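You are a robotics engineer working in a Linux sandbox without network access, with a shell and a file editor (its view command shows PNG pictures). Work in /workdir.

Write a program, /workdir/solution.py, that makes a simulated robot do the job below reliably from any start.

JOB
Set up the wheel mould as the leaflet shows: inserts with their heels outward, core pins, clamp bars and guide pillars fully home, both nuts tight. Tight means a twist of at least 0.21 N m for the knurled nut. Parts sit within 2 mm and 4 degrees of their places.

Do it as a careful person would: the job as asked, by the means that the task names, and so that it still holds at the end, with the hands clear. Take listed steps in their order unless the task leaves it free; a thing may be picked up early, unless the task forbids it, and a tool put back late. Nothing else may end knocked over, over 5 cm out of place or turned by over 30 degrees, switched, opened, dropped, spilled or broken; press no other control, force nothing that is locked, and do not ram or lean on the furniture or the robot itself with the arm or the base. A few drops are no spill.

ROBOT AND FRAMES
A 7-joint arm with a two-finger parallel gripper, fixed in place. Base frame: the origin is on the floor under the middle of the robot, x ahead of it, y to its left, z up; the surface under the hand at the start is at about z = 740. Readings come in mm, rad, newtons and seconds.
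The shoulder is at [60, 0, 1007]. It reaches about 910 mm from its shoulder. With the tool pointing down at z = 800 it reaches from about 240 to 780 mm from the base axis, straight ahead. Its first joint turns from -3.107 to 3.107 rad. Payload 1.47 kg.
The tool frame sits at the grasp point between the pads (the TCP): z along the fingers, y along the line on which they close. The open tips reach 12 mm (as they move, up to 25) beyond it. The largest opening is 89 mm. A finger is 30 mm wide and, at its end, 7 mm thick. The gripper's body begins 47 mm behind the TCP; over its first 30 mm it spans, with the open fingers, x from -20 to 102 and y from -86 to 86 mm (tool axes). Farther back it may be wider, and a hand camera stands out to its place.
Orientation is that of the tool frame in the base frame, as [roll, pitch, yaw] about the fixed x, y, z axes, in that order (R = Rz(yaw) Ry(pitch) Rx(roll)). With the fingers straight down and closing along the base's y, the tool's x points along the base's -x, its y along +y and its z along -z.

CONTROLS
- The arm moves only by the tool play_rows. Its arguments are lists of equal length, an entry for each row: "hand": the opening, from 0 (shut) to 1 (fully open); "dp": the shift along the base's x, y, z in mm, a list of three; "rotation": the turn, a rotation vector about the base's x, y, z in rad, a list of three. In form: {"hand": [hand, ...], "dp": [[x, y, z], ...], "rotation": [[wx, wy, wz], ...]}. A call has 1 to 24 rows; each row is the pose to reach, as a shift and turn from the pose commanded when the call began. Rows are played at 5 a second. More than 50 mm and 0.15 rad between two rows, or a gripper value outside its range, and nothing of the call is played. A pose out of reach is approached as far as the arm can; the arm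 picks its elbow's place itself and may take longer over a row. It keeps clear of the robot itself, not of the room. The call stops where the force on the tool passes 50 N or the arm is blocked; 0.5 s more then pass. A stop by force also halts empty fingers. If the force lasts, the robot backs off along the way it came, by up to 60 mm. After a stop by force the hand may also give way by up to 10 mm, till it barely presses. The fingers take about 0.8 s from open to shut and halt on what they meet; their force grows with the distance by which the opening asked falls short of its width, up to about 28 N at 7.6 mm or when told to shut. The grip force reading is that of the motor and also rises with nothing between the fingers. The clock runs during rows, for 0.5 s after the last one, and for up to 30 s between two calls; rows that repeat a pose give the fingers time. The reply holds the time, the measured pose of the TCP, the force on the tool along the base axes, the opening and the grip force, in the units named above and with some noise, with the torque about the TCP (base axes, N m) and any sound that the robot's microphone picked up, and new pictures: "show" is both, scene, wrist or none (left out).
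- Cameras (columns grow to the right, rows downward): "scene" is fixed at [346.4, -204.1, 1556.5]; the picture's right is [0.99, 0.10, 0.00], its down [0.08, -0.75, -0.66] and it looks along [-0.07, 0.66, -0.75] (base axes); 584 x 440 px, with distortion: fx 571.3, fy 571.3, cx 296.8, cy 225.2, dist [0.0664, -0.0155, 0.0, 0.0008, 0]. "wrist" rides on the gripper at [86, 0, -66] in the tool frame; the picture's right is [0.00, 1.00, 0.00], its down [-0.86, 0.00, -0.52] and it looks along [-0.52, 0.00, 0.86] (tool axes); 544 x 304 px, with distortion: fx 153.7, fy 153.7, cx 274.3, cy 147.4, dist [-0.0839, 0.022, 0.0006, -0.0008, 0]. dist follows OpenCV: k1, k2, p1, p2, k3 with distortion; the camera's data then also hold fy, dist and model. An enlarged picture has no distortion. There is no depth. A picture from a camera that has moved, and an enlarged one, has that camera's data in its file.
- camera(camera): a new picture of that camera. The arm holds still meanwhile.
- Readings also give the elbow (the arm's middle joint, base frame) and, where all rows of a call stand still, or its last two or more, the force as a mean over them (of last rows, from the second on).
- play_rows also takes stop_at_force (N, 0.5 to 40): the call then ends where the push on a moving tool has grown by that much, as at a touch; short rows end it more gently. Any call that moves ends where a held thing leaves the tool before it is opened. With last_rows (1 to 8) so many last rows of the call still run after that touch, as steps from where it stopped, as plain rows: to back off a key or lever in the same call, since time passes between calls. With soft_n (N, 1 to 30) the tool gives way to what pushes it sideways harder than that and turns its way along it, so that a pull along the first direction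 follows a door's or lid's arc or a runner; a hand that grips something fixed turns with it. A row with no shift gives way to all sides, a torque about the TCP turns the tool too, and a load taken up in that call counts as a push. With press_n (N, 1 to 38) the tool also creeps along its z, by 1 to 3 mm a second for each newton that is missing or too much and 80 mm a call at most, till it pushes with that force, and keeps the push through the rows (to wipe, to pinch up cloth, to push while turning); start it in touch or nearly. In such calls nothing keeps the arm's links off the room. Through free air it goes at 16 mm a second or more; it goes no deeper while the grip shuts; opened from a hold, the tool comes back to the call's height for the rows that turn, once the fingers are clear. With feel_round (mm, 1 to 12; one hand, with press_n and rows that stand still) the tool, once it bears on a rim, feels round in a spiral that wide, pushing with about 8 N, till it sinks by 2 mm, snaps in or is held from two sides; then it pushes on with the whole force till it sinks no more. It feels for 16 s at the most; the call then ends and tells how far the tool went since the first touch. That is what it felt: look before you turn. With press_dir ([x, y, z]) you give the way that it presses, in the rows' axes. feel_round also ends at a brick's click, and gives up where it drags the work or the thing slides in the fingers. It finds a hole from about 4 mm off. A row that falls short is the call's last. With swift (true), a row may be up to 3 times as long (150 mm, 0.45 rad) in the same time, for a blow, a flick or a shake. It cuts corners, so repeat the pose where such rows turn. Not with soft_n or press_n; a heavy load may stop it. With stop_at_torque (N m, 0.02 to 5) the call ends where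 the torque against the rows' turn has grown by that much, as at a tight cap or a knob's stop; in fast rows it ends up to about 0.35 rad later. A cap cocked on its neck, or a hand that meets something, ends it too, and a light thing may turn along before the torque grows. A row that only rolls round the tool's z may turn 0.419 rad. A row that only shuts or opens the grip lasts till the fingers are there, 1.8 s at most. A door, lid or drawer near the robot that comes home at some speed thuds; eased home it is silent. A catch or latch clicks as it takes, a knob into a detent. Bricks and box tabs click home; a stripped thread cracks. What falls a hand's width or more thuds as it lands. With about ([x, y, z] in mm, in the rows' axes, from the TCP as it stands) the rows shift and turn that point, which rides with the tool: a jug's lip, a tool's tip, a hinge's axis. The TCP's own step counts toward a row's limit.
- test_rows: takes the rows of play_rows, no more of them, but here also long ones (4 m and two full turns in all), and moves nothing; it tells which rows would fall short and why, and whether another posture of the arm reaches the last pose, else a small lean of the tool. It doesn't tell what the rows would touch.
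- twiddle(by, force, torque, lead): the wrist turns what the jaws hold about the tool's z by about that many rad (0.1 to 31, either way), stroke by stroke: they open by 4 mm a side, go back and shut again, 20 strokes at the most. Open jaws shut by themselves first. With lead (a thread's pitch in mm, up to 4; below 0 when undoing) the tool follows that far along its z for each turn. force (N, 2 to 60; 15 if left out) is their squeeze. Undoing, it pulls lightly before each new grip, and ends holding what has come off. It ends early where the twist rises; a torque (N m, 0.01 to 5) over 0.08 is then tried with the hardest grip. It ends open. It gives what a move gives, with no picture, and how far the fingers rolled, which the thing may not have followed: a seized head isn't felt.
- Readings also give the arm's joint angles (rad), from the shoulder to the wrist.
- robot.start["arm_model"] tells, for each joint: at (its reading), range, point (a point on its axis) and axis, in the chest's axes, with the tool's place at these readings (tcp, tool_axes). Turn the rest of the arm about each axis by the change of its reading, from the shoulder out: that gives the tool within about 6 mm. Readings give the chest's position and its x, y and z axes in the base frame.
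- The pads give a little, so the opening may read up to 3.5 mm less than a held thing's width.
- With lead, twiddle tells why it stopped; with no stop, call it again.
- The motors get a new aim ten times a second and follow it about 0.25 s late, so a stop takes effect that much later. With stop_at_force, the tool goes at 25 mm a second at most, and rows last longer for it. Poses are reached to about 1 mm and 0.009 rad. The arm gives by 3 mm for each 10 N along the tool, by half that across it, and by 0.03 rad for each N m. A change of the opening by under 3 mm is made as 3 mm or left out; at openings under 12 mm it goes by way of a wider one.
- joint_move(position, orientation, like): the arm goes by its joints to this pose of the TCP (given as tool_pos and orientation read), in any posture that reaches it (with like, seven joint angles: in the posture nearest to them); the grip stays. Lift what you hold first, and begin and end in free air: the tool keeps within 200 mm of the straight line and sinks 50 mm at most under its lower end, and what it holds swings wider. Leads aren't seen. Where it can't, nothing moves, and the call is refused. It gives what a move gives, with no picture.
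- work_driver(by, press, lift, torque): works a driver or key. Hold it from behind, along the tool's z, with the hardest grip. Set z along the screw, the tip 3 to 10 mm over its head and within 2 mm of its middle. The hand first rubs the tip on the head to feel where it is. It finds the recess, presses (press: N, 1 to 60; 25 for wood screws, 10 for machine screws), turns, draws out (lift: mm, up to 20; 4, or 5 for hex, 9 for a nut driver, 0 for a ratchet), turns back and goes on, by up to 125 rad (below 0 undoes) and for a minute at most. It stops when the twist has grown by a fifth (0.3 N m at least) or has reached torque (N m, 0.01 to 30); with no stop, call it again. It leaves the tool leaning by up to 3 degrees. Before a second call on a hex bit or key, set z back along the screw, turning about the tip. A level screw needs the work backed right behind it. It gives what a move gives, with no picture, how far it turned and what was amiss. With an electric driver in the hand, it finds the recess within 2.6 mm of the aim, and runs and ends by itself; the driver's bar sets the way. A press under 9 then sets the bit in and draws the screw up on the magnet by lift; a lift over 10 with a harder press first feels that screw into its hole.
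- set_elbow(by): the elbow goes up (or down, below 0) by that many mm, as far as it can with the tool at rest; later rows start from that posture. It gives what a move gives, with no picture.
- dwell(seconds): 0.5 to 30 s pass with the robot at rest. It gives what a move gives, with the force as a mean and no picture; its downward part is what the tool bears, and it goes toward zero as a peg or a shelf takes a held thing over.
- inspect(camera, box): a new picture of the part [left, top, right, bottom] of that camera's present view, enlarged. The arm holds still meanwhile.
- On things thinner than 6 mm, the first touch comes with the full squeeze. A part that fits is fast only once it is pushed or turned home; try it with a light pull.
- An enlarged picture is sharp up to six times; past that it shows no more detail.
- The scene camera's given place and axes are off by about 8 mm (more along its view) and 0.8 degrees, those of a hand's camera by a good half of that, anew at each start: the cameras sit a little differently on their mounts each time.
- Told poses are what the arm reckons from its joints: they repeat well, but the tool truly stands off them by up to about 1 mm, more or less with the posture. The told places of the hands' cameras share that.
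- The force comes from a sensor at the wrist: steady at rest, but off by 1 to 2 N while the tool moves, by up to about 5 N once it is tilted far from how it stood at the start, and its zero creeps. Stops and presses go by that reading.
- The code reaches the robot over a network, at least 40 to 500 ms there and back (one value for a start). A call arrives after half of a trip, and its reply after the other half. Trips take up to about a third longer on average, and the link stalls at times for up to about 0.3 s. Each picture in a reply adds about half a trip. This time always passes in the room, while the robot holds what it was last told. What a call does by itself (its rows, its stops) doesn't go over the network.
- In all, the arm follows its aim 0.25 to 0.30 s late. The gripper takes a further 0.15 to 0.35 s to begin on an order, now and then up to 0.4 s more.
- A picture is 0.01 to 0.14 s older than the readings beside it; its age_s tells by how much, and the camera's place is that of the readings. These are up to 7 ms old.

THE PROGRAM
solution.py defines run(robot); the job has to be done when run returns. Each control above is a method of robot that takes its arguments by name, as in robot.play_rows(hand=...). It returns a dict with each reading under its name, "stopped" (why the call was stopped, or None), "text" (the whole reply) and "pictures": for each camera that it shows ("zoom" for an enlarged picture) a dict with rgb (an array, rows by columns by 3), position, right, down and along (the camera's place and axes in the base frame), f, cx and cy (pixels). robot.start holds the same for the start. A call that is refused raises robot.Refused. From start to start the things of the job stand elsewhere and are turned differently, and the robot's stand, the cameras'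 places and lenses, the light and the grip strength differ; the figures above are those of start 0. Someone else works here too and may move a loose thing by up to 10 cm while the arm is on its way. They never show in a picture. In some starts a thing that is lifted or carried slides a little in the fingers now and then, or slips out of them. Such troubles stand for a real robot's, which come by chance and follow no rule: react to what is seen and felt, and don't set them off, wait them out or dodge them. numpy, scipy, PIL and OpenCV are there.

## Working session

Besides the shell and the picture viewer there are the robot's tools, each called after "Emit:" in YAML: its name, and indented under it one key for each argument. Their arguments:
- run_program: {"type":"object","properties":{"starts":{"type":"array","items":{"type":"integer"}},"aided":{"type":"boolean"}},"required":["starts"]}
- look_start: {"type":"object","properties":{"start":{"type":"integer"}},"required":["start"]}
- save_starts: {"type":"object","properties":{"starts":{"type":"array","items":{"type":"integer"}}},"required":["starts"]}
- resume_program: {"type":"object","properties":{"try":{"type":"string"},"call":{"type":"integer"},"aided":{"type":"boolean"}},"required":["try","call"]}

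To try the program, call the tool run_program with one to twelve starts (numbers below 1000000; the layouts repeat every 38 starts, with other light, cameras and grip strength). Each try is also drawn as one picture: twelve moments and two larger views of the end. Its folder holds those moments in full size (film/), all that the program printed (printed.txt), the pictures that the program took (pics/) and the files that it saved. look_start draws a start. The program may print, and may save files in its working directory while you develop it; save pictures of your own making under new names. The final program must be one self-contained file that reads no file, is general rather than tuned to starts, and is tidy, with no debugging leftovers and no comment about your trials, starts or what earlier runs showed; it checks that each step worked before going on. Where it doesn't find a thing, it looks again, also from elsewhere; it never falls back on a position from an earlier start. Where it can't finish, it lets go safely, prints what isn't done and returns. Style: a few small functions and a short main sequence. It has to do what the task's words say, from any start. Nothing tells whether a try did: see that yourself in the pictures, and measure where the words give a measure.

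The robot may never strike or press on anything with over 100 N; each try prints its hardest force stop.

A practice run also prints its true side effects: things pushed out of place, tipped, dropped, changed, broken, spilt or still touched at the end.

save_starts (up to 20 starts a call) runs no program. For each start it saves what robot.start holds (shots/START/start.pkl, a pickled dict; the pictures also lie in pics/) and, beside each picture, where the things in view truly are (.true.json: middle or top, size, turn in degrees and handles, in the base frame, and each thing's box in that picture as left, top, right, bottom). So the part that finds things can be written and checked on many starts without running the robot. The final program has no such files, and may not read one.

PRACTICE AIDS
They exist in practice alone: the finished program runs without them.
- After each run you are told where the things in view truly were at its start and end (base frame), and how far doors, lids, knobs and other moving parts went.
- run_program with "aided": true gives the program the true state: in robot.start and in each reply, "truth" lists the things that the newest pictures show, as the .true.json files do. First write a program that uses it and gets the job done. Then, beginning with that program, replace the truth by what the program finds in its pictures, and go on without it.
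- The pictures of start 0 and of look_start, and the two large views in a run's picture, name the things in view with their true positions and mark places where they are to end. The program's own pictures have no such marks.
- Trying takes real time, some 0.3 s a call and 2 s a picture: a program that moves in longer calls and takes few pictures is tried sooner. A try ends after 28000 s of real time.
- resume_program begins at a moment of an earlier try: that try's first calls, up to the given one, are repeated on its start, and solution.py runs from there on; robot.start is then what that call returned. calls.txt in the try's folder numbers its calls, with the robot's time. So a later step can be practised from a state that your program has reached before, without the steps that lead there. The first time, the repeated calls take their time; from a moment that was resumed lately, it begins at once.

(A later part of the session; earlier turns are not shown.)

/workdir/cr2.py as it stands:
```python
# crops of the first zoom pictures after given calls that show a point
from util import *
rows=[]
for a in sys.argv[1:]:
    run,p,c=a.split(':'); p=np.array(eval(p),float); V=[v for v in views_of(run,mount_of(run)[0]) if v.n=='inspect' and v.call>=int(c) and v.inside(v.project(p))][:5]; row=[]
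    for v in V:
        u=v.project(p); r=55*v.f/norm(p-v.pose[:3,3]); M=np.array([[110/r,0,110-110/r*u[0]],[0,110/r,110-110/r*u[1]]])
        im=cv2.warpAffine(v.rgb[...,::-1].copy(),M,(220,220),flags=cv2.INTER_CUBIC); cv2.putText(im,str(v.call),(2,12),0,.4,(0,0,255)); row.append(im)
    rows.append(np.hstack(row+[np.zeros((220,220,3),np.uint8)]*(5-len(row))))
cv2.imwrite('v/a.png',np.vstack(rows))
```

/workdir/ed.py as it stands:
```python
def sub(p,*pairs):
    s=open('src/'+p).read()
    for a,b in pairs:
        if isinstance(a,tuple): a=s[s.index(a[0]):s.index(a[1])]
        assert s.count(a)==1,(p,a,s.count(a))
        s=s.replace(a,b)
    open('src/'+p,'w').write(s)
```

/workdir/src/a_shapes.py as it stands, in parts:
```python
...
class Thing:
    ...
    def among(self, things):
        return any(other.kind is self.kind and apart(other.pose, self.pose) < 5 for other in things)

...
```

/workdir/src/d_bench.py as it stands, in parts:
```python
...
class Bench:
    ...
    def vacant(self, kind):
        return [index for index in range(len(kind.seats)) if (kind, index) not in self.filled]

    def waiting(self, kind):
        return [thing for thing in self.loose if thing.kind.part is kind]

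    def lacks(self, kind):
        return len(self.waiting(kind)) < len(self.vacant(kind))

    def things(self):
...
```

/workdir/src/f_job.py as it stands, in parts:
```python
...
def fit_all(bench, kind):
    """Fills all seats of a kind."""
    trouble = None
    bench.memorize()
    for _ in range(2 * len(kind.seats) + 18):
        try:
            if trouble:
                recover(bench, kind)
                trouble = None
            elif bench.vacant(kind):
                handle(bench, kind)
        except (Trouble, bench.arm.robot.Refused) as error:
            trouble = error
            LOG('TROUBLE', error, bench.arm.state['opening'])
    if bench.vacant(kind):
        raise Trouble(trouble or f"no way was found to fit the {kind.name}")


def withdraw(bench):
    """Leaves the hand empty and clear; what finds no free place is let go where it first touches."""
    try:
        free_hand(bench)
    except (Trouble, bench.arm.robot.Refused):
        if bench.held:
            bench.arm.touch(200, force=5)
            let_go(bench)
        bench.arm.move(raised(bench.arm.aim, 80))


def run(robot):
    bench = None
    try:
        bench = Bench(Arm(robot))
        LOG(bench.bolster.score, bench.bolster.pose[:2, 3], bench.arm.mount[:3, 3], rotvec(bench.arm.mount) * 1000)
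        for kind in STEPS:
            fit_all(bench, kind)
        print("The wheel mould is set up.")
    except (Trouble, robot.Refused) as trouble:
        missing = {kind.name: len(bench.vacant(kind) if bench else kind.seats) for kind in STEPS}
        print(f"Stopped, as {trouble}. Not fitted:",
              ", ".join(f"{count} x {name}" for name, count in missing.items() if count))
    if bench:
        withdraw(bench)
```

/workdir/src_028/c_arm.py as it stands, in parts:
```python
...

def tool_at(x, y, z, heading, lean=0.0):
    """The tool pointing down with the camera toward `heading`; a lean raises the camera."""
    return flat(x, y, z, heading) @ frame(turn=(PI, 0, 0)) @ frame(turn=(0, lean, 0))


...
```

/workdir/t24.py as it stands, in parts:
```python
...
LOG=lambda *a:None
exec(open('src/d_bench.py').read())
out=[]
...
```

```bash
cd /workdir; for s in 155 152 157; do echo == $s; grep -E "TROUBLE|stray|straddle|STOP|SOUND" runs/030_start$s/log.txt | grep -v -E "no .* is to be|twiddle|deliberate|it sank" | cut -c1-135 | head -22; done
```

```text
== 155
[210] TROUBLE DROP core pin on mould [494.01  78.57]
[302] STOP play_rows stopped in row 5: the held thing left the tool; the commanded pose is now the measured one
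[302] TROUBLE the arm was stopped in row 5: the held thing left the tool 0.0
[378] TROUBLE the upturned core pin is not where it was 20.8
[423] stray [(61, [481.0, 133.0, 779.0]), (50, [-13.0, -171.0, 764.0]), (34, [-3.0, -161.0, 771.0])]
[427] straddle [493.07 132.56 805.68] 29.15 805.8 0.0
[451] TROUBLE the core pin is not where it was 20.8
[504] stray [(78, [486.0, 130.0, 777.0]), (77, [-29.0, -172.0, 752.0]), (56, [-2.0, -161.0, 771.0])]
[504] straddle none
[547] stray [(74, [484.0, 130.0, 778.0]), (47, [-16.0, -160.0, 761.0]), (31, [34.0, -117.0, 797.0])]
[552] straddle [492.82 138.34 805.68] 42.49 805.8 0.0
[576] TROUBLE the core pin is not where it was 20.4
[619] stray [(79, [487.0, 124.0, 779.0]), (32, [3.0, 501.0, 789.0])]
[619] straddle none
[663] stray [(134, [6.0, -145.0, 777.0]), (106, [-18.0, -169.0, 760.0]), (66, [-34.0, -185.0, 749.0])]
[668] straddle [495.84 133.72 805.68] 30.77 806.0 0.0
[692] TROUBLE the core pin is not where it was 20.8
[745] stray [(149, [487.0, 124.0, 780.0]), (97, [3.0, 508.0, 789.0]), (26, [17.0, -133.0, 784.0])]
[749] straddle [490.04 118.66 814.68] 35.7 815.0 0.0
[795] TROUBLE the upturned core pin is not where it was 20.4
[845] stray [(101, [487.0, 124.0, 778.0]), (94, [-21.0, 205.0, 776.0])]
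[845] straddle none
== 152
[98] TROUBLE the insert is not where it was 42.8
[241] TROUBLE DROP core pin on mould [266.07 502.26]
[304] stray [(164, [265.0, 494.0, 781.0])]
[311] straddle [265.46 494.43 796.68] 27.74 797.0 13.6
[355] TROUBLE DROP core pin on knurled nut [574.6  293.56]
[466] TROUBLE the core pin is out of reach 20.9
[498] TROUBLE the core pin is not where it was 20.9
[524] TROUBLE the core pin is not where it was 20.9
[547] TROUBLE the core pin is not where it was 20.9
[598] stray [(513, [556.0, 233.0, 758.0])]
[605] straddle [555.95 233.23 766.68] 38.22 767.1 14.0
[647] STOP play_rows stopped in row 6: the held thing left the tool; the commanded pose is now the measured one
[647] TROUBLE the arm was stopped in row 6: the held thing left the tool 0.0
[758] TROUBLE DROP clamp bar on mould [296.95 377.29]
[818] stray [(3013, [286.0, 373.0, 778.0])]
[823] straddle [277.88 364.53 793.68] 70.11 794.1 25.6
[948] TROUBLE DROP knurled nut on mould [263.85 407.65]
[1069] TROUBLE DROP guide pillar on mould [371.76 436.18]
== 157
[77] TROUBLE DROP insert on mould [317.77 395.91]
[148] stray [(2048, [314.0, 389.0, 787.0]), (182, [229.0, 371.0, 754.0]), (144, [215.0, 402.0, 753.0])]
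[153] straddle [313.87 388.57 793.68] 61.11 794.0 55.9
[354] TROUBLE DROP core pin on mould [281.2  417.17]
[426] stray [(289, [285.0, 415.0, 784.0])]
[433] straddle [279.95 418.49 796.68] 29.45 796.8 13.7
[475] TROUBLE DROP core pin on mould [318.73 377.55]
[532] stray [(65, [310.0, 378.0, 790.0]), (50, [151.0, 494.0, 751.0])]
[536] straddle [310.29 378.04 808.68] 27.29 808.8 14.1
[749] TROUBLE DROP clamp bar on clamp bar [226.71 260.96]
[808] stray [(2127, [247.0, 280.0, 755.0]), (948, [210.0, 225.0, 757.0]), (49, [207.0, -72.0, 811.0])]
[813] straddle [242.96 275.77 766.68] 67.48 766.9 25.2
[933] TROUBLE DROP knurled nut on mould [289.76 370.17]
[1100] TROUBLE DROP guide pillar on pin holder [555.44 286.69]
```

```bash
cd /workdir && for s in 156 158 162; do echo == $s; grep -E "TROUBLE|stray|straddle|STOP|SOUND" runs/030_start$s/log.txt | grep -v -E "no .* is to be|twiddle|deliberate|it sank" | cut -c1-135 | head -24; done
```

```text
== 156
[225] TROUBLE DROP core pin on mould [334.61 485.76]
[289] stray [(167, [341.0, 471.0, 784.0])]
[295] straddle [346.5  470.95 796.68] 26.79 797.0 13.4
[332] TROUBLE DROP core pin on core pin [438.71 487.7 ]
[443] TROUBLE the upturned core pin is not where it was 20.8
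[706] TROUBLE DROP knurled nut on pin holder [431.56 379.58]
[826] TROUBLE DROP guide pillar on mould [250.88 492.38]
== 158
[212] TROUBLE DROP core pin on mould [451.98 340.52]
[250] TROUBLE DROP core pin on clamp bar [307.43 183.6 ]
[335] TROUBLE the core pin is not where it was 20.7
[394] stray [(138, [274.0, 213.0, 752.0]), (134, [451.0, 341.0, 783.0]), (28, [466.0, 329.0, 750.0])]
[399] straddle [279.54 212.99 778.68] 37.43 778.7 0.0
[423] TROUBLE the core pin is not where it was 21.3
[482] stray [(145, [451.0, 342.0, 783.0]), (88, [270.0, 214.0, 751.0])]
[487] straddle [450.91 341.79 796.68] 27.07 796.8 13.7
[623] TROUBLE DROP clamp bar on mould [383.78 409.33]
[686] stray [(4282, [414.0, 440.0, 764.0])]
[692] straddle [418.04 444.27 766.68] 69.85 770.2 67.5
[796] stray [(4146, [413.0, 440.0, 764.0]), (185, [405.0, 271.0, 757.0]), (32, [363.0, 419.0, 812.0])]
[802] STOP play_rows stopped in row 1: the held thing left the tool; the commanded pose is now the measured one
[802] straddle [412.97 440.47 766.68] 67.62 771.4 25.5
[892] TROUBLE DROP knurled nut on mould [458.24 357.97]
[949] stray [(550, [444.0, 353.0, 781.0])]
[954] straddle [449.85 351.19 793.68] 43.16 794.0 28.3
[1078] TROUBLE DROP guide pillar on mould [331.33 327.67]
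== 162
[78] TROUBLE DROP insert on mould [645.84 136.08]
[150] stray [(2494, [647.0, 136.0, 786.0]), (46, [560.0, 464.0, 750.0])]
[155] straddle [646.5  141.52 793.68] 62.81 794.9 41.9
[330] TROUBLE DROP core pin on core pin [558.71 -31.93]
[439] TROUBLE the upturned core pin is not where it was 20.8
[553] TROUBLE DROP core pin on mould [592.76 141.49]
[554] STOP play_rows stopped in row 5: the held thing left the tool; the commanded pose is now the measured one
[554] TROUBLE the arm was stopped in row 5: the held thing left the tool 0.0
[604] STOP play_rows stopped in row 5: the held thing left the tool; the commanded pose is now the measured one
[604] TROUBLE the arm was stopped in row 5: the held thing left the tool 0.0
[801] TROUBLE DROP knurled nut on pin holder [637.45 -15.97]
[863] stray [(452, [631.0, -9.0, 772.0]), (33, [119.0, 503.0, 788.0])]
[868] straddle [631.45  -8.68 787.68] 43.52 788.1 27.7
[1006] TROUBLE DROP guide pillar on mould [617.42 215.69]
[1007] STOP play_rows stopped in row 4: the held thing left the tool; the commanded pose is now the measured one
[1007] TROUBLE the arm was stopped in row 4: the held thing left the tool 0.0
[1056] stray [(995, [394.0, 365.0, 757.0])]
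[1061] straddle [399.85 366.24 766.68] 43.06 766.9 15.8
```

```bash
cd /workdir && grep -h -B3 -E "TROUBLE the .* (is not where|is out of)" runs/030_start*/log.txt runs/029_start15[57]/log.txt | grep -E "survey" | cut -c1-100 | head -20; echo; grep -h survey runs/028_start*/log.txt | awk 'NR%2==0' | cut -c1-100 | head -14
```

```text
[494] survey 8 ['nut0.85', 'bar0.84', 'bar0.78', 'pin0.65']
[520] survey 8 ['nut0.80', 'bar0.77', 'bar0.75', 'pin0.65']
[544] survey 8 ['nut0.81', 'nut0.81', 'lar0.76', 'pin0.71']
[448] survey 8 ['lar0.85', 'nut0.85', 'bar0.76', 'pin0.75']
[573] survey 8 ['bar0.86', 'nut0.83', 'bar0.77', 'pin0.75']
[689] survey 8 ['bar0.86', 'nut0.84', 'bar0.75', 'pin0.72']
[792] survey 8 ['nut0.85', 'bar0.83', 'bar0.75', 'pin0.72']
[420] survey 9 ['bar0.81', 'nut0.78', 'bar0.72', 'pin0.68']
[411] survey 9 ['nut0.86', 'nut0.84', 'bar0.79', 'pin0.70']
[592] survey 8 ['nut0.85', 'bar0.81', 'bar0.78', 'pin0.75']
[691] survey 8 ['nut0.84', 'bar0.81', 'bar0.79', 'pin0.69']
[788] survey 8 ['nut0.88', 'bar0.85', 'bar0.81', 'pin0.71']
[417] survey 9 ['bar0.91', 'lar0.85', 'nut0.83', 'pin0.68']
[563] survey 8 ['bar0.87', 'bar0.85', 'nut0.83', 'pin0.72']
[590] survey 8 ['nut0.91', 'lar0.84', 'nut0.83', 'pin0.62']
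[664] survey 8 ['bar0.87', 'bar0.86', 'nut0.83', 'pin0.72']

[46] survey 15 ['ert0.87', 'pin0.87', 'bar0.85', 'bar0.78']
[81] survey 15 ['nut0.77', 'pin0.75', 'nut0.73', 'ert0.77']
[388] survey 8 ['bar0.84', 'bar0.83', 'lar0.78', 'lar0.77']
[41] survey 15 ['ert0.83', 'nut0.83', 'pin0.83', 'bar0.75']
[42] survey 15 ['ert0.90', 'bar0.89', 'lar0.87', 'pin0.80']
[37] survey 15 ['nut0.87', 'bar0.87', 'nut0.86', 'lar0.85']
[42] survey 15 ['ert0.81', 'pin0.81', 'pin0.79', 'bar0.72']
[349] survey 7 ['nut0.83', 'lar0.83', 'nut0.82', 'lar0.76']
[399] survey 8 ['bar0.86', 'lar0.85', 'nut0.81', 'pin0.69']
[442] survey 7 ['bar0.87', 'nut0.86', 'lar0.86', 'bar0.70']
[491] survey 7 ['bar0.83', 'nut0.82', 'lar0.81', 'lar0.71']
[537] survey 8 ['lar0.86', 'bar0.85', 'nut0.85', 'pin0.72']
[37] survey 15 ['ert0.74', 'nut0.74', 'bar0.73', 'lar0.73']
[190] survey 12 ['nut0.79', 'bar0.77', 'lar0.72', 'ert0.78']
```

```bash
cd /workdir && python3 - <<'E'
from ed import sub
sub('d_bench.py',
('''        return len(self.waiting(kind)) < len(self.vacant(kind))
''','''        """Whether a part of this kind is unaccounted for."""
        return sum(not thing.among(self.doubted) for thing in self.waiting(kind)) < len(self.vacant(kind))
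'''))
sub('c_arm.py',
('''def tool_at(x, y''','''def setbacks(robot):
    """The errors that a step may end in; ValueError stands for a picture that makes no sense."""
    return Trouble, ValueError, robot.Refused


def tool_at(x, y'''))
sub('f_job.py',
('except (Trouble, bench.arm.robot.Refused) as error','except setbacks(bench.arm.robot) as error'),
('except (Trouble, bench.arm.robot.Refused):','except setbacks(bench.arm.robot):'),
('except (Trouble, robot.Refused) as trouble','except setbacks(robot) as trouble'),
('range(2 * len(kind.seats) + 18)','range(2 * len(kind.seats) + 24)'))
E
sh b.sh; cp -r src src_031; diff -ru src_028 src | grep -E '^[+-]' | grep -v LOG | cut -c1-125 | sed -n '60,175p'; awk 'length>120 && !/LOG/' src/*.py
```

```text
1536 solution.py
+++ src/d_bench.py	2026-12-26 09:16:53.424321538 +0000
+STANDS = ((0, -60, 230, 215), (-40, -110, 200, 270), (40, 0, 210, 270))     # x, y, z and breadth of a survey
+OVERVIEW = (0, -60, 230, 340)
+
+
-        self.stands = cycle([(0, -60, 230, 215), (-40, -110, 200, 270), (40, 0, 210, 270)])
+        self.stands, self.memory = cycle(STANDS), None
+    def lacks(self, kind):
+        """Whether a part of this kind is unaccounted for."""
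+        return sum(not thing.among(self.doubted) for thing in self.waiting(kind)) < len(self.vacant(kind))
+
+    def things(self):
+        return [self.bolster] + [self.seat(*place) for place in self.filled] + self.loose
+
-        things = [self.bolster] + [self.seat(*place) for place in self.filled] + self.loose
-            solid for thing in things if thing is not but for solid in thing.solids()]
+            solid for thing in self.things() if thing is not but for solid in thing.solids()]
+
+    def inland(self, spots, radius):
+        """Which points of a circle round each spot lie in the area where things have been seen."""
+        return self.area.find_simplex(spots[..., None, :2] + ring(0, 0, 0, radius, 8)[:, :2]) >= 0
-        return camera[2] < TABLE + 65 and self.area.find_simplex(camera[:2]) < 0
+        return camera[2] < TABLE + 65 and not self.inland(camera, 0).any()
-        raise Trouble(f"a {thing.kind.name} {why}")
+        raise Trouble(f"the {thing.kind.name} {why}")
-    def survey(self, earlier=()):
-        """Looks over the bench, each time from other places, and lists the loose things."""
-        views, tiles, (ahead, side, height, width) = list(earlier), [], next(self.stands)
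+    def tiles(self, ahead, side, height, width):
+        """Pictures of the bench, strip by strip."""
+        self.arm.grip(FULL_OPENING)
-            tiles.append(self.arm.look(around(home @ flat(x, 0, -15), 135, width)))
+            yield self.arm.look(around(home @ flat(x, 0, -15), 135, width))
+
+    def memorize(self):
+        self.memory = list(self.tiles(*OVERVIEW)), self.things()
+
+    def stray(self):
+        """A cloud of points on something unknown that has turned up among the things since they were memorized."""
+        (befores, then), now = self.memory, self.things()
+        come_or_gone = [solid for these, those in ((then, now), (now, then))
+                        for thing in these if not thing.among(those) for solid in thing.solids()]
+        clouds = changes(befores, list(self.tiles(*OVERVIEW)), self.solids(), come_or_gone)
+        return max((cloud for cloud in clouds if self.inland(cloud.mean(0), 50).any()), key=len, default=None)
+
+    def survey(self, earlier=()):
+        """Looks over the bench, each time from other places, and lists the loose things."""
+        views, tiles = list(earlier), []
+        for tile in self.tiles(*next(self.stands)):
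+            tiles.append(tile)
+                    and norm(thing.pose[:2, 3] - SHOULDER[:2]) < 850
--- src_028/e_plan.py	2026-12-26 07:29:29.788384077 +0000
+++ src/e_plan.py	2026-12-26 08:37:24.925320065 +0000
+def straddles(bench, cloud):
+    """Merits, tool poses and openings with which the fingers close on a cloud of points and on nothing known."""
+    middle, lowest = cloud.mean(0), max(TABLE + 3, cloud[:, 2].min() - 3)
+    near = [solid for solid in bench.solids() if distance([solid], middle) < 150]
+    for heading, aside, height in product(np.arange(24) * PI / 12, (0, -6, 6, -12, 12), range(0, 28, 3)):
+        tips = tool_at(*middle[:2], lowest + height, heading) @ flat(aside, 0, 0)
+        x, y, beyond = apply(inv(tips), cloud).T
+        tool, opening = raised(tips, tip_length(0)), 2 * np.percentile(abs(y), 95) + 2 * SLACK
+        caught = ((abs(x) < 13) & (beyond < -2)).sum()
+        if caught and opening < 75 and reachable(tool):
+            swept = hand_solids(opening) + [block(-15, 15, -opening / 2, opening / 2, 0, tip_length(0))]
+            if (gap := distance(near, apply(tool, skin(swept))).min()) > 1:
+                yield caught * min(gap, 3) / opening ** 2, tool, opening
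+
+
-    inland = (bench.area.find_simplex(spots[:, None, :2] + ring(0, 0, 0, 25, 8)[:, :2]) >= 0).all(1)
-    spots = spots[inland & (reach > 340) & (reach < 620)]
+    spots = spots[bench.inland(spots, 25).all(1) & (reach > 340) & (reach < 620)]
--- src_028/f_job.py	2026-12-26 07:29:29.789515778 +0000
+++ src/f_job.py	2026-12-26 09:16:53.431139938 +0000
-        bench.felt += moved(raised(arm.pose, -4), hand_solids(grasp.opening)[4::4])
+        bench.felt += fingertips(raised(arm.pose, -4), grasp.opening)
+def dislodge(bench, cloud):
+    """Takes a part, marked by a cloud of points, just as it rests, and lays it on a free spot."""
+    arm, options = bench.arm, list(straddles(bench, cloud))
+    if not options:
+        bench.felt = []
+        return
+    _, tool, opening = max(options, key=lambda option: option[0])
+    arm.grip(opening)
+    bench.travel(raised(tool, 50))
+    arm.move(tool, step=4, stop_at_force=6)
+    arm.grip(0)
+    if arm.state["opening"] > 4 and not arm.move(raised(arm.aim, 30), step=4, stop_at_force=15):
+        bench.felt, spot = [], flat(*next(clearings(bench)), 0)
+        bench.travel(tool_at(*spot[:2, 3], TABLE + 100, bearing(spot)), 80)
+        arm.touch(80)
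+    else:
+        bench.felt += fingertips(tool, opening)
+    arm.grip(opening)
+    arm.go(at_height(arm.aim, LOOKOUT))
+    bench.survey()
+
+
-    """Sets down what is held and looks over the bench anew; a missing part may be in a seat."""
+    """Sets down what is held and looks over the bench anew; a missing part may be in a seat, or astray."""
-    bench.arm.grip(FULL_OPENING)
-        if len(bench.waiting(kind)) < len(bench.vacant(kind)):
+        if bench.lacks(kind):
+    if bench.lacks(kind) and (cloud := bench.stray()) is not None:
+        dislodge(bench, cloud)
+
+
+def handle(bench, kind):
+    """Fits the next part; one that cannot go straight in is set aside, to be taken anew."""
+    grasp = choose(bench, kind)
+    straight = grasp.thing.kind is kind and is_direct(bench, grasp)
+    if grasp.room(bench.solids(but=grasp.thing)) < 0:
+        bench.loose.remove(grasp.thing)
+        dislodge(bench, skin(grasp.thing.solids()))
+    else:
+        take(bench, grasp)
+        (install if straight else set_aside)(bench, grasp)
```

Emit:
run_program:
  starts: [30,31,32,33,34,35,36,37]

```text
start 30: the program ran to its end; ended at 1346 s after 626 calls; force stops 0; side effects: none; picture: runs/031_start30/film.png
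truly, at the start (base frame, mm): cavity insert middle [86.0, 460.0, 753.0], turned -123.0 degrees; core pin middle [159.0, 370.0, 755.0], turned 120.0 degrees; cavity insert middle [108.0, 624.0, 753.0], turned 74.0 degrees; core pin middle [313.0, 349.0, 755.0], turned 93.0 degrees; cavity insert middle [202.0, 684.0, 753.0], turned 163.0 degrees; core pin middle [368.0, 286.0, 755.0], turned 143.0 degrees; cavity insert middle [107.0, 805.0, 753.0], turned 3.0 degrees; core pin middle [436.0, 277.0, 755.0], turned -77.0 degrees; clamp bar middle [-44.0, 549.0, 746.0], turned -147.0 degrees; guide pillar middle [29.0, 500.0, 775.0], turned -24.0 degrees; clamp bar middle [310.0, 200.0, 746.0], turned 67.0 degrees; guide pillar middle [50.0, 671.0, 775.0], turned -69.0 degrees; knurled nut middle [210.0, 385.0, 747.0], turned -125.0 degrees; knurled nut middle [524.0, 422.0, 747.0], turned 128.0 degrees
truly, at the end (base frame, mm): cavity insert middle [249.0, 449.0, 767.0], turned -45.0 degrees; core pin middle [285.0, 489.0, 775.0], turned 165.0 degrees; cavity insert middle [246.0, 527.0, 767.0], turned 135.0 degrees; core pin middle [210.0, 487.0, 775.0], turned 48.0 degrees; cavity insert middle [208.0, 489.0, 767.0], turned 135.0 degrees; core pin middle [247.0, 451.0, 775.0], turned -141.0 degrees; cavity insert middle [287.0, 487.0, 767.0], turned -45.0 degrees; core pin middle [248.0, 525.0, 775.0], turned -91.0 degrees; clamp bar middle [206.0, 528.0, 774.0], turned 134.0 degrees; guide pillar middle [338.0, 459.0, 779.0], turned -8.0 degrees; clamp bar middle [288.0, 448.0, 774.0], turned -45.0 degrees; guide pillar middle [156.0, 517.0, 779.0], turned -25.0 degrees; knurled nut middle [205.0, 530.0, 787.0], turned 169.0 degrees; knurled nut middle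 [290.0, 446.0, 787.0], turned 88.0 degrees; mould bolster middle [253.0, 493.0, 767.0], turned -45.0 degrees; core pin holder middle [421.0, 371.0, 750.0], turned -45.0 degrees
The wheel mould is set up.
real 990 calls 627

start 31: the program ran to its end; ended at 1264 s after 619 calls; force stops 0; side effects: none; picture: runs/031_start31/film.png
truly, at the start (base frame, mm): cavity insert middle [155.0, 577.0, 753.0], turned -94.0 degrees; core pin middle [566.0, 414.0, 755.0], turned 73.0 degrees; cavity insert middle [248.0, 587.0, 753.0], turned 20.0 degrees; core pin middle [447.0, 280.0, 755.0], turned 126.0 degrees; cavity insert middle [191.0, 455.0, 753.0], turned -28.0 degrees; core pin middle [307.0, 335.0, 755.0], turned -175.0 degrees; cavity insert middle [209.0, 715.0, 753.0], turned 160.0 degrees; core pin middle [487.0, 173.0, 755.0], turned -46.0 degrees; clamp bar middle [217.0, 325.0, 746.0], turned 43.0 degrees; guide pillar middle [228.0, 508.0, 775.0], turned -61.0 degrees; clamp bar middle [398.0, 184.0, 746.0], turned -44.0 degrees; guide pillar middle [99.0, 412.0, 775.0], turned -44.0 degrees; knurled nut middle [441.0, 135.0, 747.0], turned 1.0 degrees; knurled nut middle [610.0, 301.0, 747.0], turned -114.0 degrees; mould bolster middle [359.0, 458.0, 767.0], turned -45.0 degrees; core pin holder middle [527.0, 336.0, 750.0], turned -45.0 degrees
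truly, at the end (base frame, mm): cavity insert middle [355.0, 413.0, 767.0], turned -45.0 degrees; core pin middle [316.0, 452.0, 775.0], turned 57.0 degrees; cavity insert middle [314.0, 454.0, 767.0], turned 135.0 degrees; core pin middle [391.0, 454.0, 775.0], turned -156.0 degrees; cavity insert middle [393.0, 451.0, 767.0], turned -46.0 degrees; core pin middle [352.0, 416.0, 775.0], turned -131.0 degrees; cavity insert middle [352.0, 492.0, 767.0], turned 135.0 degrees; core pin middle [354.0, 490.0, 775.0], turned -61.0 degrees; clamp bar middle [313.0, 493.0, 774.0], turned 135.0 degrees; guide pillar middle [262.0, 482.0, 779.0], turned -17.0 degrees; clamp bar middle [394.0, 412.0, 774.0], turned -45.0 degrees; guide pillar middle [445.0, 424.0, 779.0], turned -30.0 degrees; knurled nut middle [311.0, 495.0, 787.0], turned 82.0 degrees; knurled nut middle [396.0, 410.0, 787.0], turned -63.0 degrees; mould bolster middle [359.0, 458.0, 767.0], turned -45.0 degrees; core pin holder middle [527.0, 336.0, 750.0], turned -45.0 degrees
The wheel mould is set up.
real 960 calls 620

start 32: the program ran to its end; ended at 1381 s after 639 calls; force stops 0; side effects: none; picture: runs/031_start32/film.png
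truly, at the start (base frame, mm): cavity insert middle [27.0, 752.0, 753.0], turned -124.0 degrees; core pin middle [433.0, 571.0, 755.0], turned -128.0 degrees; cavity insert middle [182.0, 432.0, 753.0], turned 49.0 degrees; core pin middle [455.0, 482.0, 755.0], turned 5.0 degrees; cavity insert middle [210.0, 767.0, 753.0], turned -38.0 degrees; core pin middle [352.0, 463.0, 755.0], turned -41.0 degrees; cavity insert middle [63.0, 529.0, 753.0], turned -138.0 degrees; core pin middle [437.0, 325.0, 755.0], turned 24.0 degrees; clamp bar middle [209.0, 317.0, 746.0], turned -148.0 degrees; guide pillar middle [63.0, 613.0, 775.0], turned -60.0 degrees; clamp bar middle [311.0, 363.0, 746.0], turned -100.0 degrees; guide pillar middle [-41.0, 676.0, 775.0], turned -36.0 degrees; knurled nut middle [343.0, 638.0, 747.0], turned 18.0 degrees; knurled nut middle [344.0, 269.0, 747.0], turned 30.0 degrees; mould bolster middle [253.0, 564.0, 767.0], turned -45.0 degrees
truly, at the end (base frame, mm): cavity insert middle [287.0, 557.0, 767.0], turned -45.0 degrees; core pin middle [247.0, 595.0, 775.0], turned -143.0 degrees; cavity insert middle [208.0, 560.0, 767.0], turned 136.0 degrees; core pin middle [210.0, 558.0, 775.0], turned 81.0 degrees; cavity insert middle [245.0, 598.0, 767.0], turned 135.0 degrees; core pin middle [246.0, 521.0, 775.0], turned 34.0 degrees; cavity insert middle [248.0, 519.0, 767.0], turned -45.0 degrees; core pin middle [284.0, 559.0, 775.0], turned 100.0 degrees; clamp bar middle [206.0, 598.0, 774.0], turned 135.0 degrees; guide pillar middle [156.0, 587.0, 779.0], turned -14.0 degrees; clamp bar middle [288.0, 518.0, 774.0], turned -45.0 degrees; guide pillar middle [338.0, 530.0, 779.0], turned -21.0 degrees; knurled nut middle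 [290.0, 516.0, 787.0], turned -19.0 degrees; knurled nut middle [205.0, 601.0, 787.0], turned 152.0 degrees; mould bolster middle [252.0, 564.0, 767.0], turned -45.0 degrees; core pin holder middle [421.0, 442.0, 750.0], turned -45.0 degrees
The wheel mould is set up.
real 919 calls 640

start 33: the program ran to its end; ended at 1236 s after 620 calls; force stops 0; side effects: none; picture: runs/031_start33/film.png
truly, at the start (base frame, mm): cavity insert middle [242.0, 325.0, 753.0], turned 41.0 degrees; core pin middle [357.0, 527.0, 755.0], turned 105.0 degrees; cavity insert middle [151.0, 691.0, 753.0], turned 156.0 degrees; core pin middle [563.0, 378.0, 755.0], turned 47.0 degrees; cavity insert middle [132.0, 541.0, 753.0], turned -118.0 degrees; core pin middle [390.0, 279.0, 755.0], turned 140.0 degrees; cavity insert middle [15.0, 459.0, 753.0], turned 58.0 degrees; core pin middle [469.0, 424.0, 755.0], turned 46.0 degrees; clamp bar middle [140.0, 371.0, 746.0], turned -33.0 degrees; guide pillar middle [93.0, 590.0, 775.0], turned -23.0 degrees; clamp bar middle [394.0, 188.0, 746.0], turned 35.0 degrees; guide pillar middle [41.0, 557.0, 775.0], turned -58.0 degrees; knurled nut middle [521.0, 288.0, 747.0], turned -88.0 degrees; knurled nut middle [430.0, 251.0, 747.0], turned -178.0 degrees; mould bolster middle [288.0, 458.0, 767.0], turned -45.0 degrees; core pin holder middle [456.0, 336.0, 750.0], turned -45.0 degrees
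truly, at the end (base frame, mm): cavity insert middle [242.0, 453.0, 767.0], turned 135.0 degrees; core pin middle [244.0, 451.0, 775.0], turned 59.0 degrees; cavity insert middle [321.0, 450.0, 767.0], turned -45.0 degrees; core pin middle [283.0, 489.0, 775.0], turned 31.0 degrees; cavity insert middle [283.0, 412.0, 767.0], turned -45.0 degrees; core pin middle [281.0, 414.0, 775.0], turned -146.0 degrees; cavity insert middle [280.0, 491.0, 767.0], turned 135.0 degrees; core pin middle [319.0, 452.0, 775.0], turned 121.0 degrees; clamp bar middle [322.0, 411.0, 774.0], turned -45.0 degrees; guide pillar middle [373.0, 422.0, 779.0], turned -9.0 degrees; clamp bar middle [241.0, 492.0, 774.0], turned 135.0 degrees; guide pillar middle [191.0, 481.0, 779.0], turned -133.0 degrees; knurled nut middle [240.0, 494.0, 787.0], turned -127.0 degrees; knurled nut middle [324.0, 409.0, 787.0], turned -130.0 degrees; mould bolster middle [287.0, 457.0, 767.0], turned -45.0 degrees; core pin holder middle [456.0, 336.0, 750.0], turned -45.0 degrees
The wheel mould is set up.
real 946 calls 621

start 34: the program ran to its end; ended at 2005 s after 948 calls; force stops 0; side effects: none; picture: runs/031_start34/film.png
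truly, at the start (base frame, mm): cavity insert middle [363.0, 622.0, 753.0], turned -17.0 degrees; core pin middle [277.0, 375.0, 755.0], turned 43.0 degrees; cavity insert middle [26.0, 688.0, 753.0], turned -156.0 degrees; core pin middle [535.0, 404.0, 760.0], turned 76.0 degrees; cavity insert middle [80.0, 462.0, 753.0], turned -60.0 degrees; core pin middle [475.0, 380.0, 755.0], turned 89.0 degrees; cavity insert middle [111.0, 634.0, 753.0], turned -111.0 degrees; core pin middle [225.0, 342.0, 755.0], turned 86.0 degrees; clamp bar middle [229.0, 727.0, 746.0], turned 51.0 degrees; guide pillar middle [37.0, 550.0, 775.0], turned -23.0 degrees; clamp bar middle [390.0, 325.0, 746.0], turned 18.0 degrees; guide pillar middle [148.0, 692.0, 775.0], turned -76.0 degrees; knurled nut middle [164.0, 496.0, 747.0], turned 139.0 degrees; knurled nut middle [413.0, 438.0, 747.0], turned -88.0 degrees; core pin holder middle [518.0, 444.0, 750.0], turned -49.0 degrees; mould bolster middle [288.0, 529.0, 767.0], turned -45.0 degrees
truly, at the end (base frame, mm): cavity insert middle [243.0, 525.0, 767.0], turned 135.0 degrees; core pin middle [246.0, 523.0, 775.0], turned 0.0 degrees; cavity insert middle [281.0, 563.0, 767.0], turned 135.0 degrees; core pin middle [535.0, 404.0, 760.0], turned 76.0 degrees; cavity insert middle [322.0, 522.0, 767.0], turned -45.0 degrees; core pin middle [320.0, 524.0, 775.0], turned 165.0 degrees; cavity insert middle [284.0, 484.0, 767.0], turned -45.0 degrees; core pin middle [284.0, 561.0, 775.0], turned 41.0 degrees; clamp bar middle [229.0, 727.0, 746.0], turned 51.0 degrees; guide pillar middle [37.0, 550.0, 775.0], turned -23.0 degrees; clamp bar middle [390.0, 325.0, 746.0], turned 18.0 degrees; guide pillar middle [148.0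, 692.0, 775.0], turned -76.0 degrees; knurled nut middle [164.0, 496.0, 747.0], turned 139.0 degrees; knurled nut middle [413.0, 438.0, 747.0], turned -88.0 degrees; core pin holder middle [518.0, 444.0, 750.0], turned -49.0 degrees; mould leaflet middle [499.0, 711.0, 873.0], turned -43.0 degrees
Stopped, as the core pin is not where it was. Not fitted: 1 x core pin, 2 x clamp bar, 2 x knurled nut, 2 x guide pillar
real 1594 calls 949

start 35: the program ran to its end; ended at 1095 s after 573 calls; force stops 0; side effects: none; picture: runs/031_start35/film.png
truly, at the start (base frame, mm): cavity insert middle [131.0, 508.0, 753.0], turned -108.0 degrees; core pin middle [195.0, 461.0, 755.0], turned -168.0 degrees; cavity insert middle [152.0, 683.0, 753.0], turned -118.0 degrees; core pin middle [608.0, 444.0, 755.0], turned 0.0 degrees; cavity insert middle [46.0, 726.0, 753.0], turned 138.0 degrees; core pin middle [291.0, 383.0, 755.0], turned -148.0 degrees; cavity insert middle [4.0, 532.0, 753.0], turned 114.0 degrees; core pin middle [337.0, 632.0, 755.0], turned -99.0 degrees; clamp bar middle [373.0, 343.0, 746.0], turned -137.0 degrees; guide pillar middle [105.0, 434.0, 775.0], turned -33.0 degrees; clamp bar middle [234.0, 344.0, 746.0], turned -128.0 degrees; guide pillar middle [58.0, 566.0, 775.0], turned -64.0 degrees; knurled nut middle [443.0, 490.0, 747.0], turned -37.0 degrees; knurled nut middle [244.0, 420.0, 747.0], turned 116.0 degrees; mould bolster middle [288.0, 529.0, 767.0], turned -45.0 degrees
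truly, at the end (base frame, mm): cavity insert middle [284.0, 484.0, 767.0], turned -45.0 degrees; core pin middle [319.0, 524.0, 775.0], turned -123.0 degrees; cavity insert middle [322.0, 522.0, 767.0], turned -45.0 degrees; core pin middle [282.0, 486.0, 775.0], turned 87.0 degrees; cavity insert middle [281.0, 563.0, 767.0], turned 135.0 degrees; core pin middle [245.0, 522.0, 775.0], turned 167.0 degrees; cavity insert middle [243.0, 524.0, 767.0], turned 135.0 degrees; core pin middle [283.0, 560.0, 775.0], turned -145.0 degrees; clamp bar middle [323.0, 483.0, 774.0], turned -46.0 degrees; guide pillar middle [373.0, 494.0, 779.0], turned -19.0 degrees; clamp bar middle [242.0, 563.0, 774.0], turned 135.0 degrees; guide pillar middle [191.0, 552.0, 779.0], turned -19.0 degrees; knurled nut middle [325.0, 481.0, 787.0], turned -12.0 degrees; knurled nut middle [240.0, 566.0, 787.0], turned 49.0 degrees; mould bolster middle [288.0, 528.0, 767.0], turned -45.0 degrees; core pin holder middle [456.0, 407.0, 750.0], turned -45.0 degrees
The wheel mould is set up.
real 798 calls 574

start 36: the program ran to its end; ended at 2772 s after 1157 calls; force stops 0; side effects: none; picture: runs/031_start36/film.png
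truly, at the start (base frame, mm): cavity insert middle [168.0, 684.0, 753.0], turned -146.0 degrees; core pin middle [252.0, 484.0, 755.0], turned -76.0 degrees; cavity insert middle [236.0, 649.0, 753.0], turned 98.0 degrees; core pin middle [543.0, 338.0, 755.0], turned -150.0 degrees; cavity insert middle [296.0, 785.0, 753.0], turned 21.0 degrees; core pin middle [481.0, 466.0, 755.0], turned 177.0 degrees; cavity insert middle [197.0, 528.0, 753.0], turned -116.0 degrees; core pin middle [356.0, 394.0, 755.0], turned -52.0 degrees; clamp bar middle [489.0, 569.0, 746.0], turned 45.0 degrees; guide pillar middle [159.0, 598.0, 775.0], turned -41.0 degrees; clamp bar middle [293.0, 361.0, 746.0], turned -162.0 degrees; guide pillar middle [111.0, 634.0, 775.0], turned -58.0 degrees; knurled nut middle [441.0, 282.0, 747.0], turned 62.0 degrees; knurled nut middle [379.0, 322.0, 747.0], turned 87.0 degrees
truly, at the end (base frame, mm): cavity insert middle [393.0, 522.0, 767.0], turned -45.0 degrees; core pin middle [252.0, 484.0, 755.0], turned -76.0 degrees; cavity insert middle [314.0, 525.0, 767.0], turned 135.0 degrees; core pin middle [543.0, 338.0, 755.0], turned -150.0 degrees; cavity insert middle [296.0, 785.0, 753.0], turned 21.0 degrees; core pin middle [481.0, 466.0, 755.0], turned 177.0 degrees; cavity insert middle [355.0, 483.0, 767.0], turned -45.0 degrees; core pin middle [356.0, 394.0, 755.0], turned -52.0 degrees; clamp bar middle [489.0, 569.0, 746.0], turned 45.0 degrees; guide pillar middle [159.0, 598.0, 775.0], turned -41.0 degrees; clamp bar middle [293.0, 361.0, 746.0], turned -162.0 degrees; guide pillar middle [111.0, 634.0, 775.0], turned -58.0 degrees; knurled nut middle [441.0, 282.0, 747.0], turned 62.0 degrees; knurled nut middle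 [379.0, 322.0, 747.0], turned 87.0 degrees; mould bolster middle [359.0, 529.0, 767.0], turned -45.0 degrees; shipping label middle [49.0, 905.0, 815.0], turned -45.0 degrees
Stopped, as the insert is out of reach. Not fitted: 1 x insert, 4 x core pin, 2 x clamp bar, 2 x knurled nut, 2 x guide pillar
real 2891 calls 1158

start 37: the program ran to its end; ended at 1498 s after 655 calls; force stops 0; side effects: none; picture: runs/031_start37/film.png
truly, at the start (base frame, mm): cavity insert middle [313.0, 384.0, 753.0], turned -173.0 degrees; core pin middle [416.0, 327.0, 755.0], turned -70.0 degrees; cavity insert middle [243.0, 685.0, 753.0], turned -73.0 degrees; core pin middle [464.0, 363.0, 755.0], turned 135.0 degrees; cavity insert middle [237.0, 796.0, 753.0], turned 12.0 degrees; core pin middle [257.0, 432.0, 755.0], turned 23.0 degrees; cavity insert middle [163.0, 654.0, 753.0], turned 32.0 degrees; core pin middle [374.0, 254.0, 755.0], turned 148.0 degrees; clamp bar middle [45.0, 568.0, 746.0], turned 60.0 degrees; guide pillar middle [173.0, 474.0, 775.0], turned -44.0 degrees; clamp bar middle [333.0, 293.0, 746.0], turned 130.0 degrees; guide pillar middle [64.0, 619.0, 775.0], turned -51.0 degrees; knurled nut middle [241.0, 478.0, 747.0], turned -75.0 degrees; knurled nut middle [565.0, 487.0, 747.0], turned -136.0 degrees; red tape gun middle [-90.0, 808.0, 769.0], turned -25.0 degrees
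truly, at the end (base frame, mm): cavity insert middle [355.0, 484.0, 767.0], turned -45.0 degrees; core pin middle [391.0, 524.0, 775.0], turned -115.0 degrees; cavity insert middle [393.0, 522.0, 767.0], turned -45.0 degrees; core pin middle [354.0, 561.0, 775.0], turned -150.0 degrees; cavity insert middle [352.0, 563.0, 767.0], turned 135.0 degrees; core pin middle [316.0, 523.0, 775.0], turned -22.0 degrees; cavity insert middle [314.0, 525.0, 767.0], turned 135.0 degrees; core pin middle [353.0, 486.0, 775.0], turned 103.0 degrees; clamp bar middle [394.0, 483.0, 774.0], turned -45.0 degrees; guide pillar middle [444.0, 495.0, 779.0], turned -65.0 degrees; clamp bar middle [312.0, 564.0, 774.0], turned 135.0 degrees; guide pillar middle [262.0, 552.0, 779.0], turned -126.0 degrees; knurled nut middle [311.0, 566.0, 787.0], turned -22.0 degrees; knurled nut middle [396.0, 481.0, 787.0], turned 154.0 degrees; mould bolster middle [359.0, 529.0, 767.0], turned -45.0 degrees; core pin holder middle [527.0, 407.0, 750.0], turned -45.0 degrees
The wheel mould is set up.
real 979 calls 656
```

```bash
cd /workdir; export OMP_NUM_THREADS=1; python3 cr2.py 031_start34:535,404,760:18 031_start34:535,404,760:38 031_start34:535,404,760:330; grep -E "TROUBLE|survey|GRASP core|sight" runs/031_start34/log.txt | sed -n '1p;/core pin/,$p' | cut -c1-120 | head -30; grep -E "TROUBLE|survey|GRASP|stray|straddle" runs/031_start36/log.txt | cut -c1-120 | head -14
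```

```text
[38] survey 15 ['ert0.88', 'ert0.86', 'nut0.85', 'ert0.84']
[198] GRASP core pin 18.0 True [276.24 374.56] -0.0 0.0 31.72
[202] sight 1.0 [ 0.   -0.05] 0.0
[224] sight 0.9 [-0.19 -0.15] 0.0
[225] GRASP core pin 17.98 True [474.85 379.73] 0.04 0.0 22.28
[229] sight 0.97 [-0.23 -0.57] 0.0
[251] sight 0.95 [ 0.29 -0.23] 0.0
[252] GRASP core pin 17.96 True [224.91 341.9 ] -0.07 0.0 59.78
[256] sight 1.0 [ 0.06 -0.36] 0.0
[278] sight 0.3 [ 0.06 -0.65] 0.0
[278] TROUBLE the core pin is not where it was 20.5
[297] survey 8 ['lar0.81', 'nut0.79', 'lar0.79', 'pin0.88']
[322] sight 0.4 [0.13 1.71] 0.0
[322] TROUBLE the core pin is not where it was 20.5
[344] survey 8 ['bar0.83', 'nut0.83', 'lar0.82', 'pin0.83']
[369] sight 0.35 [-0.83 -1.66] 0.0
[369] TROUBLE the core pin is not where it was 20.5
[389] survey 8 ['der0.85', 'bar0.82', 'nut0.82', 'pin0.90']
[417] sight 0.25 [-0.54 -1.4 ] 0.0
[417] TROUBLE the core pin is not where it was 21.1
[440] survey 8 ['lar0.82', 'nut0.81', 'lar0.80', 'pin0.86']
[466] sight 0.35 [0.17 1.53] 0.0
[466] TROUBLE the core pin is not where it was 20.5
[490] survey 8 ['nut0.88', 'nut0.87', 'bar0.86', 'pin0.89']
[515] sight 0.3 [-0.68 -1.56] 0.0
[515] TROUBLE the core pin is not where it was 20.9
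[535] survey 8 ['nut0.86', 'bar0.85', 'nut0.84', 'pin0.89']
[563] sight 0.23 [ 0.18 -0.64] 0.0
[563] TROUBLE the core pin is not where it was 20.9
[586] survey 8 ['lar0.82', 'nut0.81', 'lar0.77', 'pin0.88']
[41] survey 15 ['bar0.80', 'ert0.80', 'nut0.79', 'bar0.74']
[69] GRASP insert 17.9 True [198.22 530.9 ] -0.19 0.0 12.73
[97] GRASP insert 17.8 True [236.55 646.24] 0.4 0.0 15.18
[125] GRASP insert 17.6 True [169.6 685.8] -0.81 0.0 27.79
[153] TROUBLE the insert is out of reach 42.8
[176] survey 12 ['pin0.85', 'bar0.80', 'bar0.78', 'ert0.79']
[202] stray [(229, [225.0, 520.0, 757.0]), (193, [212.0, 553.0, 758.0]), (154, [185.0, 664.0, 764.0])]
[207] straddle [225.49 520.19 766.68] 24.2 767.3 0.0
[227] survey 12 ['pin0.81', 'nut0.78', 'nut0.76', 'bar0.75']
[227] TROUBLE the insert is out of reach 88.8
[249] survey 12 ['bar0.82', 'nut0.79', 'bar0.70', 'ert0.77']
[277] stray [(161, [225.0, 521.0, 754.0]), (145, [212.0, 553.0, 756.0]), (140, [185.0, 663.0, 759.0])]
[282] straddle [225.04 520.64 778.68] 23.63 778.7 0.0
[305] survey 12 ['nut0.83', 'bar0.79', 'ert0.77', 'bar0.76']
```

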